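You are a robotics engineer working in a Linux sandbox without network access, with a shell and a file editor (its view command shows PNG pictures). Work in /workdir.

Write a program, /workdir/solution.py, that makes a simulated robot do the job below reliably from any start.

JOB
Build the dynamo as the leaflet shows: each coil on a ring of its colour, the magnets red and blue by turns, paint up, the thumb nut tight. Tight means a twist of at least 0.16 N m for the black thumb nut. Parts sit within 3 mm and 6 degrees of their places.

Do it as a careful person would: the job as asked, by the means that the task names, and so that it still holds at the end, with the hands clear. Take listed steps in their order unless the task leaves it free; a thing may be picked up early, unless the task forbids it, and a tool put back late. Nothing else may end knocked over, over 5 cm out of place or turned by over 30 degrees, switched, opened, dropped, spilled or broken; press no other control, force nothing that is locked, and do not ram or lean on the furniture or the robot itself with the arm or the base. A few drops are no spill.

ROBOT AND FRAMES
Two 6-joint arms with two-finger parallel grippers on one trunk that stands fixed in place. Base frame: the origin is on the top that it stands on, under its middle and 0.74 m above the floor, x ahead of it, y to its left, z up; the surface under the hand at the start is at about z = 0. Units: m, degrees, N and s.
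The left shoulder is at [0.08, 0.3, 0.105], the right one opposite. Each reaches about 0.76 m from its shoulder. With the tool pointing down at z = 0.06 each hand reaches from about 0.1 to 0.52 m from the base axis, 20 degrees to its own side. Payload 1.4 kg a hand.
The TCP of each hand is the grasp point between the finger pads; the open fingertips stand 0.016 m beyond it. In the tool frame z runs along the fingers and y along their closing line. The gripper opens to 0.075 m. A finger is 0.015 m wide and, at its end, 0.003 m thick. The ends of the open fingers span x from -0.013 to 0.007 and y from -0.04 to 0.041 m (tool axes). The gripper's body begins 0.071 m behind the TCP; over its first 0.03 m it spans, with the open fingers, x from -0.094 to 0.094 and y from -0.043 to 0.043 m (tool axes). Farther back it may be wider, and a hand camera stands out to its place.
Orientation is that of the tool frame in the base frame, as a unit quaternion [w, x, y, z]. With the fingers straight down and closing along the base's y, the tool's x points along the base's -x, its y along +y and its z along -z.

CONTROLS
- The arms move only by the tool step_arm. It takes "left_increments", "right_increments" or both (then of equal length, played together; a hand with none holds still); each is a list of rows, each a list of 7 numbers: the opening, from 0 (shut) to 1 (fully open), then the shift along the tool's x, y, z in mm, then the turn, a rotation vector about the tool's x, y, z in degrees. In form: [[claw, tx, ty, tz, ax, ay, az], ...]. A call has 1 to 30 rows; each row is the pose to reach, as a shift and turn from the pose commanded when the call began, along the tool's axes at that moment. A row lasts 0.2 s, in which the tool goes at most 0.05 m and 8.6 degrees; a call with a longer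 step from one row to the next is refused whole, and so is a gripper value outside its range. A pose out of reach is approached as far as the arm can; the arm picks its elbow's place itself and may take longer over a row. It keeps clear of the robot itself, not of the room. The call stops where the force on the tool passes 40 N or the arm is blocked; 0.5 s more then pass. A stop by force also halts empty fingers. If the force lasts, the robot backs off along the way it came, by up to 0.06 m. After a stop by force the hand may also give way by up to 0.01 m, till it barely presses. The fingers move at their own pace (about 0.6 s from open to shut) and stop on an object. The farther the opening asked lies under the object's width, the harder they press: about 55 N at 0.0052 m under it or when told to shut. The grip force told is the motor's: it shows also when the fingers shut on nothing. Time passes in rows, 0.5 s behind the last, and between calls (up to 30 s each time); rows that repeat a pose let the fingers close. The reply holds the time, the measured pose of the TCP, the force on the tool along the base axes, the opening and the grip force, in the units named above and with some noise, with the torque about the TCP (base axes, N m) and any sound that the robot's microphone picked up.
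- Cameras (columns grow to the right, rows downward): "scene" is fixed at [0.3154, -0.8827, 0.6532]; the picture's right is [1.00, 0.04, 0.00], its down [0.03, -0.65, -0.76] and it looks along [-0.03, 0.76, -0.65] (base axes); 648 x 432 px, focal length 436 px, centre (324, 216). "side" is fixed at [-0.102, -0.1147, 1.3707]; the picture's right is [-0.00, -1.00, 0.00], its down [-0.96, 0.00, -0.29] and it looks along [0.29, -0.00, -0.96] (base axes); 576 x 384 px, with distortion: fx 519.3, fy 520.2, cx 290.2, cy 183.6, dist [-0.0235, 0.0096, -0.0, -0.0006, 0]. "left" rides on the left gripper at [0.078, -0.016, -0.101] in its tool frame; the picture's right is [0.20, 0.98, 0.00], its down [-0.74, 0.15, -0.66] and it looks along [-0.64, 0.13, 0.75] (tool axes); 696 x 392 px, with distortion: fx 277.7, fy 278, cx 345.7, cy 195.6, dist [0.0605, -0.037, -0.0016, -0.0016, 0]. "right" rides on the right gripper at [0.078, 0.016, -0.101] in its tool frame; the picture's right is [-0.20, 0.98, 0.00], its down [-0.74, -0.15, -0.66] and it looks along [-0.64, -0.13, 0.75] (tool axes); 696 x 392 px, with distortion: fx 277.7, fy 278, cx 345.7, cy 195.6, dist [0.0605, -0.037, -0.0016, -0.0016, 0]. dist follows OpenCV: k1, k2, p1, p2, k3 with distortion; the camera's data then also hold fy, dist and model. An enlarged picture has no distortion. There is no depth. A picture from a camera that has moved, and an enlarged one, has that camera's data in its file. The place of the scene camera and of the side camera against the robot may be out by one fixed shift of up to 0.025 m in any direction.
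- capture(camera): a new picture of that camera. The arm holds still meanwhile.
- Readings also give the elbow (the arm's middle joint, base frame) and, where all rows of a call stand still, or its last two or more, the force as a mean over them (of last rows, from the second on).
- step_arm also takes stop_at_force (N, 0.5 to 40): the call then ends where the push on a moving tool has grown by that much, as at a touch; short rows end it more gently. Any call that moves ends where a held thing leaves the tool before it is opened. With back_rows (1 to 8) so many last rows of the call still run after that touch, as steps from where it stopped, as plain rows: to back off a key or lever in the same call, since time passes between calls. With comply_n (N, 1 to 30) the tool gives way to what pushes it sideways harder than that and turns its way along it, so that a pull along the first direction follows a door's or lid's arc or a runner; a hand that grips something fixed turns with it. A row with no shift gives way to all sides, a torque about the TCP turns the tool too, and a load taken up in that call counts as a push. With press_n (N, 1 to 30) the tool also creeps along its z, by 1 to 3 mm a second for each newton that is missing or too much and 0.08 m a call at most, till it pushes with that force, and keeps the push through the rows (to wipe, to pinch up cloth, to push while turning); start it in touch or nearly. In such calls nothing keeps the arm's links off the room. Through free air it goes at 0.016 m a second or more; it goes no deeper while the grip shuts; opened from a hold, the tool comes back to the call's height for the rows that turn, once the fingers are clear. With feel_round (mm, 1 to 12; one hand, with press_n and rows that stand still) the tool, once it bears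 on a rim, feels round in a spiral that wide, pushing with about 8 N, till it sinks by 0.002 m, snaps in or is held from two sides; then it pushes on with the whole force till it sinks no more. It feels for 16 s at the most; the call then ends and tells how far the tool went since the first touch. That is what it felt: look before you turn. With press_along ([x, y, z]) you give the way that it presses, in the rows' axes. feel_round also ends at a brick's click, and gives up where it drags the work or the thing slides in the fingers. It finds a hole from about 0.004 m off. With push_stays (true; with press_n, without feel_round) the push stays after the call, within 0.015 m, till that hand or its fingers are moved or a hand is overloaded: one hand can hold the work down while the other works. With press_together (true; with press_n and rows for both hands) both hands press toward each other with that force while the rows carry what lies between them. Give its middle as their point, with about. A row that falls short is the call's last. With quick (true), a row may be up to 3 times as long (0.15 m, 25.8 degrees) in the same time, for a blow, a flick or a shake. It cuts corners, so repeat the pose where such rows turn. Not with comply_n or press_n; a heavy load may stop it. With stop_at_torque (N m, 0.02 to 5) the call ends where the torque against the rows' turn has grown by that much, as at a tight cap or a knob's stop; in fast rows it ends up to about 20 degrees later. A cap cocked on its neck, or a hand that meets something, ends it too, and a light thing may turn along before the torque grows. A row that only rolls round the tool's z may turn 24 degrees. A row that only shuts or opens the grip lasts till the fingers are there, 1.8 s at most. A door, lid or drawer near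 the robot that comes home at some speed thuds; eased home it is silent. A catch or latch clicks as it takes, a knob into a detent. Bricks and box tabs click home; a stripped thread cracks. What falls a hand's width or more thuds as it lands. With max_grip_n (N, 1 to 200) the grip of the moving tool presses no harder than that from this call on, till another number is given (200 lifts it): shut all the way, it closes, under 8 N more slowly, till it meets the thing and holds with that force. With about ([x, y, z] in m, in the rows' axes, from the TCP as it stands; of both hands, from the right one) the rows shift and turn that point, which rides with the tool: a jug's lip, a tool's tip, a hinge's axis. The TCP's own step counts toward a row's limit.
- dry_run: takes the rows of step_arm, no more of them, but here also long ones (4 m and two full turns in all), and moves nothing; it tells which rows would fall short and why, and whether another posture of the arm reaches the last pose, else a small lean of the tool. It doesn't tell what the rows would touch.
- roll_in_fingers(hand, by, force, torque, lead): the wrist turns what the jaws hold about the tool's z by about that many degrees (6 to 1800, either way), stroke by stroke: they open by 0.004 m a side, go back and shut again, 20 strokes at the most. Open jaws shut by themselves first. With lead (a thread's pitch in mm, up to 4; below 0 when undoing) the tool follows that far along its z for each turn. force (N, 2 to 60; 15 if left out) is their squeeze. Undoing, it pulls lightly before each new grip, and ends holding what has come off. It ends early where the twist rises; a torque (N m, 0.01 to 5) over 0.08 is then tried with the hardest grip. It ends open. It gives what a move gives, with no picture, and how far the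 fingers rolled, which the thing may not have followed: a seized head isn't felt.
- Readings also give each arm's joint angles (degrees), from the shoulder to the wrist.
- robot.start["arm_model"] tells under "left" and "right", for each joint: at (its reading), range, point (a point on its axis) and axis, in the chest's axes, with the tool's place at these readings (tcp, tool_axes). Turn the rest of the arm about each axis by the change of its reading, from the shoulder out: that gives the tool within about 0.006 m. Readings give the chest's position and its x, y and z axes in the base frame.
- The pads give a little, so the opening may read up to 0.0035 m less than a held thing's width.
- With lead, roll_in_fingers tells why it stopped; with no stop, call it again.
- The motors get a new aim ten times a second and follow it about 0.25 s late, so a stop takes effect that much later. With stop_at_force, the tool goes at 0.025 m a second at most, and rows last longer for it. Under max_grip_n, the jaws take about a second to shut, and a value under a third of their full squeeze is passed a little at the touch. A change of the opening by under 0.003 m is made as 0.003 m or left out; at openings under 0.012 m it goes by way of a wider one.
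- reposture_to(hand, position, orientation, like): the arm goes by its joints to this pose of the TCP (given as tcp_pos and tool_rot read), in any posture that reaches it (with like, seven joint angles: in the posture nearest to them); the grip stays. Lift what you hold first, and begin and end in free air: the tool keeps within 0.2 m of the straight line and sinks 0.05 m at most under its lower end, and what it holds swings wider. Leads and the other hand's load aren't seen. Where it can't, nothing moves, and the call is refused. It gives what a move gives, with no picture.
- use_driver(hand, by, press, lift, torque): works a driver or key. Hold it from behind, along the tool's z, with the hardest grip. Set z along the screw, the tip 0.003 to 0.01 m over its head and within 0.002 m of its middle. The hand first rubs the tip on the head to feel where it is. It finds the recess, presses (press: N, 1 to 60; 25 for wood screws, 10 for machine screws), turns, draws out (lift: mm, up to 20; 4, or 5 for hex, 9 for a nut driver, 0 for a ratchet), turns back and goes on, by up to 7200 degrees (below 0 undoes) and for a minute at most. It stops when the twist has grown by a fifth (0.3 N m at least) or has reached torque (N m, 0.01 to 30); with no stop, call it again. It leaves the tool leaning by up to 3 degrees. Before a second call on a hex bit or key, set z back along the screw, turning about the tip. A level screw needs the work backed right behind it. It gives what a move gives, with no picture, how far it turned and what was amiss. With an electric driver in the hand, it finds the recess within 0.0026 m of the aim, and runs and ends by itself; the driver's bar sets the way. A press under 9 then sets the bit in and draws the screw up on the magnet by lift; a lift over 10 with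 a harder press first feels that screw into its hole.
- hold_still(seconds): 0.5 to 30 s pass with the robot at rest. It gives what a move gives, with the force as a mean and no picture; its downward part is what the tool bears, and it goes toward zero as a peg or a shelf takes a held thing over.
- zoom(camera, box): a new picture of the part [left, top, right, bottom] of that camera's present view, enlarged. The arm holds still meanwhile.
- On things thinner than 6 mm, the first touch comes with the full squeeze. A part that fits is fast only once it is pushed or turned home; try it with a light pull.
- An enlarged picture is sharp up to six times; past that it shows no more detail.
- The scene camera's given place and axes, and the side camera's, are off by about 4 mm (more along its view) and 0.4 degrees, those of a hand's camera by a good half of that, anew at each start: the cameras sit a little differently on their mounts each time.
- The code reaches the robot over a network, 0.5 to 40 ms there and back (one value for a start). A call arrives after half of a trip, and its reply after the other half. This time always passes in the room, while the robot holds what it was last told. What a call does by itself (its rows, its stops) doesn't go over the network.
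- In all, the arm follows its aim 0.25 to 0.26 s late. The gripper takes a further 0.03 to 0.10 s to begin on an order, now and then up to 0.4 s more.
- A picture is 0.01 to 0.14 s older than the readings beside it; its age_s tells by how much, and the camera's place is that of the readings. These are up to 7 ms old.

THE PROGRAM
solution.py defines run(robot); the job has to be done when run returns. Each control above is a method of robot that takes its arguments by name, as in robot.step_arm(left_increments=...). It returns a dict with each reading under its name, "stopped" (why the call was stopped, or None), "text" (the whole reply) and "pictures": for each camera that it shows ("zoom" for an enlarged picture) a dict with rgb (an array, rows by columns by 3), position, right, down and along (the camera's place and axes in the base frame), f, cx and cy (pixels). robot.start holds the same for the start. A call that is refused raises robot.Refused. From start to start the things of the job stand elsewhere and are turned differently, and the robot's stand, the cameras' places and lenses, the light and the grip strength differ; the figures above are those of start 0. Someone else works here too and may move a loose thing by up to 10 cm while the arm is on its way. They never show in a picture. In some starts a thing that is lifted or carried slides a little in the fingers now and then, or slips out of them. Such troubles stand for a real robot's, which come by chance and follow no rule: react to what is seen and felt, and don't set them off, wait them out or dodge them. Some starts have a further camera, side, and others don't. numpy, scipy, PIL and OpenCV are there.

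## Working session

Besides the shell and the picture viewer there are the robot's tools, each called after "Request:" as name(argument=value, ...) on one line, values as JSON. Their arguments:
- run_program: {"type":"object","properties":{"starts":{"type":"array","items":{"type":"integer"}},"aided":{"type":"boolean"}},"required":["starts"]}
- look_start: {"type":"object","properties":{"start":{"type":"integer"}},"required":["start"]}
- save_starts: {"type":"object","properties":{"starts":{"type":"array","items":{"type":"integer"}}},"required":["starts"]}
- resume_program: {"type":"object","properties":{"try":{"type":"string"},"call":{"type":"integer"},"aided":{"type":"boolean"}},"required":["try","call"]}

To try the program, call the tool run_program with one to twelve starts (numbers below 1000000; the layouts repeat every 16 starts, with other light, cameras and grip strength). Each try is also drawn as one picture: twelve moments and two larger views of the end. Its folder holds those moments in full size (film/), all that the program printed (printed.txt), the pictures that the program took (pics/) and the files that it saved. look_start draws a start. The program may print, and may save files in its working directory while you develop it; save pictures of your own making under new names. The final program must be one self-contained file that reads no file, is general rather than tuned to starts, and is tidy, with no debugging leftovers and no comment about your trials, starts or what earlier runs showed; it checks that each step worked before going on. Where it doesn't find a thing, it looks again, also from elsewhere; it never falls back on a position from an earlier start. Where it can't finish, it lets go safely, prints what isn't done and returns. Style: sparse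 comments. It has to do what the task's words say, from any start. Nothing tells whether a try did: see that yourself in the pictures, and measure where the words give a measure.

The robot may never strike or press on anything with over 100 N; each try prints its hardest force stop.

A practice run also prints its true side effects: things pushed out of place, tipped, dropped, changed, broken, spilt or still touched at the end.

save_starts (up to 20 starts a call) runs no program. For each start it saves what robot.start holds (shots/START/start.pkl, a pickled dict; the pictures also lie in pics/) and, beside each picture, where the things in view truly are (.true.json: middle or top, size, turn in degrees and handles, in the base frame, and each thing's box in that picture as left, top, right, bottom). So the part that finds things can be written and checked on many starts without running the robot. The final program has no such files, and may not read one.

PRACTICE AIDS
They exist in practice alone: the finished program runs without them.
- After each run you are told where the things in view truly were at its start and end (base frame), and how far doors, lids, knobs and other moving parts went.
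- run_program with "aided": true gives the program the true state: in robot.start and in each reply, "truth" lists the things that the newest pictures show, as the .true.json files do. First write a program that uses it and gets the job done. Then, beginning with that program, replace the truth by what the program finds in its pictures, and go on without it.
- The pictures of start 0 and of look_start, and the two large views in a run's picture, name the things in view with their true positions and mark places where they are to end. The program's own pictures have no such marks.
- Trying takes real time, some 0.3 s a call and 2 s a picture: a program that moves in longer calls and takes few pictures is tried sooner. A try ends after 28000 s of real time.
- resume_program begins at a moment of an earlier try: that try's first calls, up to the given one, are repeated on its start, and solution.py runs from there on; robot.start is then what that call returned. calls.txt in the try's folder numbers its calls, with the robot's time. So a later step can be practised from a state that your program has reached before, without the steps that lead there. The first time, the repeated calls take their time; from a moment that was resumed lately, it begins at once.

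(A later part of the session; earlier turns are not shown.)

```bash
cd /workdir; for n in 65 66 67 71 75 78 79 73 76; do echo "== $n"; awk '/SLIP/{buf=""} {buf=buf"\n"$0} END{print buf}' runs/024_start$n/log.txt | grep -a "SLIP\|spot_fallen.*doubt\|PRINT\|>> turn_over\|>> pick\|hand_over\|max_grip_n': 30\|stopped\|<< plan" | cut -c1-170 | awk '/spot_fallen/{c++; if(c>5) next} /turn_over|PRINT/{c=0} {print}' | head -24; done
```

```text
== 65
[306] SLIP bearing [ 308.99 -144.58   71.19] lean 16.53
[308] PRINT Trying again: the bearing slipped out of the fingers.
[320] << spot_fallen bearing [ 308.8  -143.37   71.28] [ 299.24 -141.57   23.61] tilt 68.02 doubt 0.8
[320] >> turn_over bearing@[ 295.4 -140.    21.9]
[325]     step r 1 [0. 0. 0. 0. 0. 0. 0.] {'max_grip_n': 30.0} -> [ 300.2 -156.1   43.4] F [ 8.6 -5.2 18.9] w 0.0 t 462.9  
[325] PRINT Trying again: the fingers missed the bearing.
[337] << spot_fallen bearing [ 308.8  -143.37   71.28] [ 302.12 -140.94   15.74] tilt 0.0 doubt 0.83
[337] >> turn_over bearing@[ 302.1 -140.9   11.2]
[337] PRINT Trying again: there is no way to take the fallen bearing.
[349] << spot_fallen bearing [ 308.8  -143.37   71.28] [ 302.62 -139.35   15.17] tilt 70.79 doubt 0.81
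[349] >> turn_over bearing@[ 298.4 -138.9   13.7]
[353]     step r 1 [0. 0. 0. 0. 0. 0. 0.] {'max_grip_n': 30.0} -> [ 300.6 -140.4   35.9] F [-2.4 -1.9  1.6] w 0.0 t 534.1  
[353] PRINT Trying again: the fingers missed the bearing.
[365] << spot_fallen bearing [ 308.8  -143.37   71.28] [ 302.87 -139.41   16.42] tilt 126.76 doubt 0.93
[387] << spot_fallen bearing [ 334.11 -123.93    9.  ] [ 303.12 -141.91   14.75] tilt 0.0 doubt 0.58
[393] << spot_fallen bearing [ 303.12 -141.91   14.75] [ 302.34 -136.28   14.67] tilt 69.78 doubt 0.97
[393] >> turn_over bearing@[ 300.6 -140.1   13.1]
[398]     step r 1 [0. 0. 0. 0. 0. 0. 0.] {'max_grip_n': 30.0} -> [ 298.2 -135.7   38.9] F [2.6 0.9 6.1] w 0.2 t 663.5  
[398] PRINT Trying again: the fingers missed the bearing.
[410] << spot_fallen bearing [ 308.8  -143.37   71.28] [ 303.07 -141.67   20.41] tilt 109.55 doubt 0.9
[578] << spot_fallen bearing [  99.76 -215.15    9.  ] [ 230.   -171.38   30.37] tilt 90.0 doubt 1.52
[584] << spot_fallen bearing [ 230.   -171.38   30.37] [ 302.03 -139.99   14.62] tilt 58.09 doubt 1.04
[608] << spot_fallen bearing [ 303.57 -208.77    0.  ] [ 303.82 -142.85   14.74] tilt 0.0 doubt 0.88
[614] << spot_fallen bearing [ 303.82 -142.85   14.74] [ 302.79 -142.66   15.98] tilt 167.62 doubt 0.92
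== 66
[225] SLIP bearing [281.63  57.31  93.7 ] lean 23.12
[227] PRINT Trying again: the bearing slipped out of the fingers.
[242] << spot_fallen bearing [281.36  57.31  94.47] [287.56  55.96  15.76] tilt 2.91 doubt 1.09
[280] << spot_fallen bearing [320.53 113.41   9.  ] [287.44  57.24  15.6 ] tilt 180.0 doubt 0.8
[289] << spot_fallen bearing [287.44  57.24  15.6 ] [287.17  55.71  16.41] tilt 180.0 doubt 0.82
[289] >> turn_over bearing@[287.2  55.7  20.9]
[289] PRINT Trying again: there is no way to take the fallen bearing.
[305] << spot_fallen bearing [281.36  57.31  94.47] [285.64  56.75  20.07] tilt 64.7 doubt 1.1
[384] >> turn_over bearing@[282.3  59.   18.2]
[384] PRINT Trying again: there is no way to take the fallen bearing.
[397] << spot_fallen bearing [281.36  57.31  94.47] [287.9   55.84  15.09] tilt 165.91 doubt 0.98
[471] << spot_fallen bearing [237.98 -51.1    9.  ] [196.67   1.48  18.18] tilt 90.0 doubt 1.59
[477] << spot_fallen bearing [196.67   1.48  18.18] [210.49 -15.08  14.6 ] tilt 90.0 doubt 1.41
[534] << spot_fallen bearing [ 76.02 207.13   9.  ] [194.88  81.81  19.02] tilt 90.0 doubt 1.37
[623] << spot_fallen bearing [399.37 -57.45   9.  ] [319.28 -11.08  24.22] tilt 90.0 doubt 1.35
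[631] >> turn_over bearing@[213.4 -11.7  14.6]
[637]     step l 1 [0. 0. 0. 0. 0. 0. 0.] {'max_grip_n': 30.0} -> [202.3  -5.5  29.7] F [-3.5 -1.9  9.2] w 0.0 t 1193.5  
[637] PRINT Trying again: the fingers missed the bearing.
[661] PRINT Not finished, as CAP. Not mounted: bearing (2), rotor (1), red magnet (2), blue magnet (2), nut (1).
== 67
[456] SLIP bearing [302.59 -81.97  91.16] lean 10.04
[458] PRINT Trying again: the bearing slipped out of the fingers.
[523] << spot_fallen bearing [ 316.3  -197.66    9.  ] [ 257.36 -171.28   39.73] tilt 90.0 doubt 1.48
[532] << spot_fallen bearing [ 257.36 -171.28   39.73] [ 245.17 -152.77   22.01] tilt 82.32 doubt 1.48
[541] << spot_fallen bearing [ 264.48 -184.51    9.  ] [ 243.86 -148.21   17.02] tilt 98.33 doubt 1.3
[550] << spot_fallen bearing [ 243.86 -148.21   17.02] [ 237.07 -136.66   20.2 ] tilt 82.89 doubt 1.38
[620] << spot_fallen bearing [ 107.39 -221.07    9.  ] [ 240.2  -146.83   26.47] tilt 101.18 doubt 1.37
[657] >> turn_over bearing@[ 250.7 -149.4   21.9]
[657] PRINT Trying again: there is no way to take the fallen bearing.
[700] PRINT Not finished, as CAP. Not mounted: bearing (1), red magnet (2), blue magnet (2), nut (1).
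== 71
[266] SLIP bearing [297.1   -3.43  70.45] lean 16.72
[268] PRINT Trying again: the bearing slipped out of the fingers.
[283] << spot_fallen bearing [296.51  -4.64  71.84] [315.56  -8.78  17.79] tilt 115.58 doubt 1.49
[344] << spot_fallen bearing [305.3   32.47   9.  ] [320.51 -20.62  22.94] tilt 137.15 doubt 1.23
[353] << spot_fallen bearing [320.51 -20.62  22.94] [317.68 -20.22  25.64] tilt 139.62 doubt 1.39
[392] << spot_fallen bearing [ 208.91 -131.43    9.  ] [187.37 -80.01  25.11] tilt 90.0 doubt 1.6
[408] << spot_fallen bearing [ 275.6  -141.74    9.  ] [ 201.73 -101.72   16.9 ] tilt 90.0 doubt 1.53
[505] >> turn_over bearing@[319.9 -18.3  29.1]
[514]     step l 1 [0. 0. 0. 0. 0. 0. 0.] {'max_grip_n': 30.0} -> [304.5 -21.1  45.6] F [-2.4  4.2 13. ] w 12.9 t 969.3  
[514] PRINT Trying again: the fingers missed the bearing.
[529] << spot_fallen bearing [296.51  -4.64  71.84] [311.8   -7.84  23.33] tilt 56.39 doubt 1.46
[654] << spot_fallen bearing [ 269.23 -146.27    9.  ] [ 202.76 -108.08   26.49] tilt 90.0 doubt 1.59
[655] PRINT Not finished, as CAP. Not mounted: bearing (2), rotor (1), red magnet (2), blue magnet (2), nut (1).
== 75
[344] SLIP bearing [316.3  -89.33  91.18] lean 16.1
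[346] PRINT Trying again: the bearing slipped out of the fingers.
[387] << spot_fallen bearing [ 258.57 -244.18    9.  ] [ 316.54 -186.34   16.87] tilt 90.0 doubt 1.47
[394] << spot_fallen bearing [ 316.54 -186.34   16.87] [ 266.3  -160.66   15.7 ] tilt 90.0 doubt 1.47
[403] << spot_fallen bearing [ 293.07 -295.13    9.  ] [ 313.18 -191.5    24.44] tilt 90.0 doubt 1.54
[411] << spot_fallen bearing [ 313.18 -191.5    24.44] [ 264.21 -157.95   15.43] tilt 90.0 doubt 1.44
[556] << spot_fallen bearing [ 331.54 -201.58    9.  ] [ 270.97 -173.82   40.89] tilt 90.0 doubt 1.6
[604] >> turn_over bearing@[ 256.4 -156.2   25.4]
[604] PRINT Trying again: there is no way to take the fallen bearing.
[663] << spot_fallen bearing [ 292.76 -295.46    9.  ] [ 311.5  -190.81   22.2 ] tilt 82.69 doubt 1.48
[670] << spot_fallen bearing [ 311.5  -190.81   22.2 ] [ 265.42 -160.12   14.51] tilt 90.0 doubt 1.41
[691] PRINT Not finished, as CAP. Not mounted: bearing (1), red magnet (2), blue magnet (2), nut (1).
== 78
[212] SLIP bearing [296.74  17.39  95.34] lean 23.54
[214] PRINT Trying again: the bearing slipped out of the fingers.
[227] << spot_fallen bearing [296.34  17.38  95.04] [300.25  11.71  26.33] tilt 118.18 doubt 1.26
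[284] << spot_fallen bearing [ 245.14 -164.85    9.  ] [298.89 -87.1   20.64] tilt 90.0 doubt 1.47
[290] << spot_fallen bearing [298.89 -87.1   20.64] [297.89 -84.56  19.13] tilt 64.46 doubt 1.55
[296] << spot_fallen bearing [ 307.09 -110.67    9.  ] [295.21 -86.88  21.21] tilt 90.0 doubt 1.45
[302] << spot_fallen bearing [238.78 -84.5    9.  ] [296.26 -85.44  17.65] tilt 90.0 doubt 1.58
[363] >> turn_over bearing@[303.5   9.8  18.7]
[363] PRINT Trying again: there is no way to take the fallen bearing.
[377] << spot_fallen bearing [296.34  17.38  95.04] [293.55   9.04  28.7 ] tilt 62.16 doubt 1.38
[473] << spot_fallen bearing [ 271.53 -103.09    9.  ] [237.38 -52.57  13.71] tilt 90.0 doubt 1.5
[479] << spot_fallen bearing [237.38 -52.57  13.71] [265.84 -77.71  18.69] tilt 90.0 doubt 1.46
[527] << spot_fallen bearing [335.66  77.53   9.  ] [300.87  15.42  14.68] tilt 9.0 doubt 1.03
[533] << spot_fallen bearing [300.87  15.42  14.68] [301.24  12.78  18.63] tilt 107.3 doubt 0.95
[533] >> turn_over bearing@[304.5  10.   20. ]
[540]     step l 1 [0. 0. 0. 0. 0. 0. 0.] {'max_grip_n': 30.0} -> [304.7  10.9  42.4] F [ 0.6 -0.9 -0.3] w 0.6 t 1122.8  
[540] PRINT Trying again: the fingers missed the bearing.
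[554] << spot_fallen bearing [296.34  17.38  95.04] [298.41  10.49  21.91] tilt 59.92 doubt 1.23
[603] PRINT Not finished, as CAP. Not mounted: bearing (2), rotor (1), red magnet (2), blue magnet (2), nut (1).
== 79
[360] SLIP bearing [308.89   3.73  92.  ] lean 18.92
[362] PRINT Trying again: the bearing slipped out of the fingers.
[425] << spot_fallen bearing [247.89 -86.56   9.  ] [238.9  -57.85  30.2 ] tilt 90.0 doubt 1.51
[432] << spot_fallen bearing [238.9  -57.85  30.2 ] [236.71 -45.82  17.89] tilt 90.0 doubt 1.52
[479] << spot_fallen bearing [272.55  80.57   9.  ] [235.92  32.74  18.73] tilt 90.0 doubt 1.52
[485] << spot_fallen bearing [235.92  32.74  18.73] [234.71  28.28  15.64] tilt 90.0 doubt 1.54
[516] << spot_fallen bearing [367.85 -75.78   9.  ] [307.94 -83.88  21.9 ] tilt 75.0 doubt 1.6
[566] >> turn_over bearing@[232.9 -48.1  17.9]
[574]     step r 1 [0. 0. 0. 0. 0. 0. 0.] {'max_grip_n': 30.0} -> [234.3 -47.4  33.1] F [-0.8 -1.2  4.1] w 0.0 t 1018.8  
[574] PRINT Trying again: the fingers missed the bearing.
[586] << spot_fallen bearing [308.76   3.2   91.98] [244.36 -60.63  16.99] tilt 90.0 doubt 1.53
[593] << spot_fallen bearing [244.36 -60.63  16.99] [229.04 -30.88  15.57] tilt 90.0 doubt 1.54
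[625] << spot_fallen bearing [611.64 183.45   9.  ] [527.92 174.6   17.85] tilt 90.0 doubt 1.59
[677] PRINT Not finished, as CAP. Not mounted: bearing (2), rotor (1), red magnet (2), blue magnet (2), nut (1).
== 73
[624] SLIP nut [ 259.68 -162.31   74.24] lean 13.57
[626] PRINT Trying again: the nut slipped out of the fingers.
[682] << spot_fallen nut [498.84 114.4   15.  ] [483.9  97.4  19. ] tilt 90.0 doubt 1.37
[740] << spot_fallen nut [ 641.28 -447.03   15.  ] [ 657.41 -477.59    5.59] tilt 0.0 doubt 1.47
[820] << spot_fallen nut [461.72 -72.62  15.  ] [ 330.82 -110.16   -1.7 ] tilt 98.78 doubt 1.46
[835] << spot_fallen nut [  91.62 -212.74   15.  ] [ 162.12 -122.7    26.  ] tilt 78.9 doubt 1.44
[869] << spot_fallen nut [  38.97 -221.08   15.  ] [165.2  -88.8   17.73] tilt 80.1 doubt 1.45
[875] >> turn_over nut@[482.9  90.   19. ]
[875] PRINT Trying again: there is no way to take the fallen nut.
[876] PRINT Not finished, as CAP. Not mounted: nut (1).
== 76
[155] SLIP yellow [277.5  -63.19  73.17] lean 0.17
[157] PRINT Trying again: the yellow coil slipped out of the fingers.
[257] PRINT Not finished, as the yellow coil was not found. Not mounted: yellow coil (1), sleeve (1), bearing (2), rotor (1), red magnet (2), blue magnet (2), nut (1).
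```

```bash
cd /workdir && ls && wc -l p*.py solution.py
```

```text
V.py
V0.py
bak
build.py
cal1.py
cal10.pkl
cal14.pkl
cal2.py
cal3.py
cal4.py
cal5.py
cal6.pkl
caps.py
col.py
col2.py
dbg.py
dev.py
dr.py
events.py
ex
exl.py
exp_head.py
fake.py
fing.py
fits.py
ins.py
lay.py
lg.sh
lm.py
m1.pkl
m1.py
m2.py
m3.py
m4.py
m5.py
m6.py
meas0.py
mkex.py
mkset.py
mont.py
p1_geo.py
p2_vis.py
p3_arm.py
p4_bench.py
p5_move.py
p6_look.py
p7_job.py
pics
rec.py
replay.py
runs
sets
sets.py
shots
solution.py
start0
t1.py
t10.py
t11.py
t12.py
t13.py
t14.py
t15.py
t16.py
t17.py
t17.sh
t18.py
t19.py
t2.py
t20.py
t21.py
t22.py
t23.py
t23.sh
t24.py
t25.py
t26.py
t27.py
t28.py
t29.py
t3.py
t30.py
t4.py
t5.py
t6.py
t7.py
t8.py
t9.py
t_survey.py
t_tip.py
tr.py
truth.py
v
vz.py
x_drop.py
x_dry.py
x_fine.py
x_late.py
x_near.py
x_nut.py
x_short.py
x_slip.py
x_survey.py
x_torque.py
    83 p1_geo.py
   520 p2_vis.py
   281 p3_arm.py
   351 p4_bench.py
   181 p5_move.py
   217 p6_look.py
   396 p7_job.py
  2039 solution.py
  4068 total
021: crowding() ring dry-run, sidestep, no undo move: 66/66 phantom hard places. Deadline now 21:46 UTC
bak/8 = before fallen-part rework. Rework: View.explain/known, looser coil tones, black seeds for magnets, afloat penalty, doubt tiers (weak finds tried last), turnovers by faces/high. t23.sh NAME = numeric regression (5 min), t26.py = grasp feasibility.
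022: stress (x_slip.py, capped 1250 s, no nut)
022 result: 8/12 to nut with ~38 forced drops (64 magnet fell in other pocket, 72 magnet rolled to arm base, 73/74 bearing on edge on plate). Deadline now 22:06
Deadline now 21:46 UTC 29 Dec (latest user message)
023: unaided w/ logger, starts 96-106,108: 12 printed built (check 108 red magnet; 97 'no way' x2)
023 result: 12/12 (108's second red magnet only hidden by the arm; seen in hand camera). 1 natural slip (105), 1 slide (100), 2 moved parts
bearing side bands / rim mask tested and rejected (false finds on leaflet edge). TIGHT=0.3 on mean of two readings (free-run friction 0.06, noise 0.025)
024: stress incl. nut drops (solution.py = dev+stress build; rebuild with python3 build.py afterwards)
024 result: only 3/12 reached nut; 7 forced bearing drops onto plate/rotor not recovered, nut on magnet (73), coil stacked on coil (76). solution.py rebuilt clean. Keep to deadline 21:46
```

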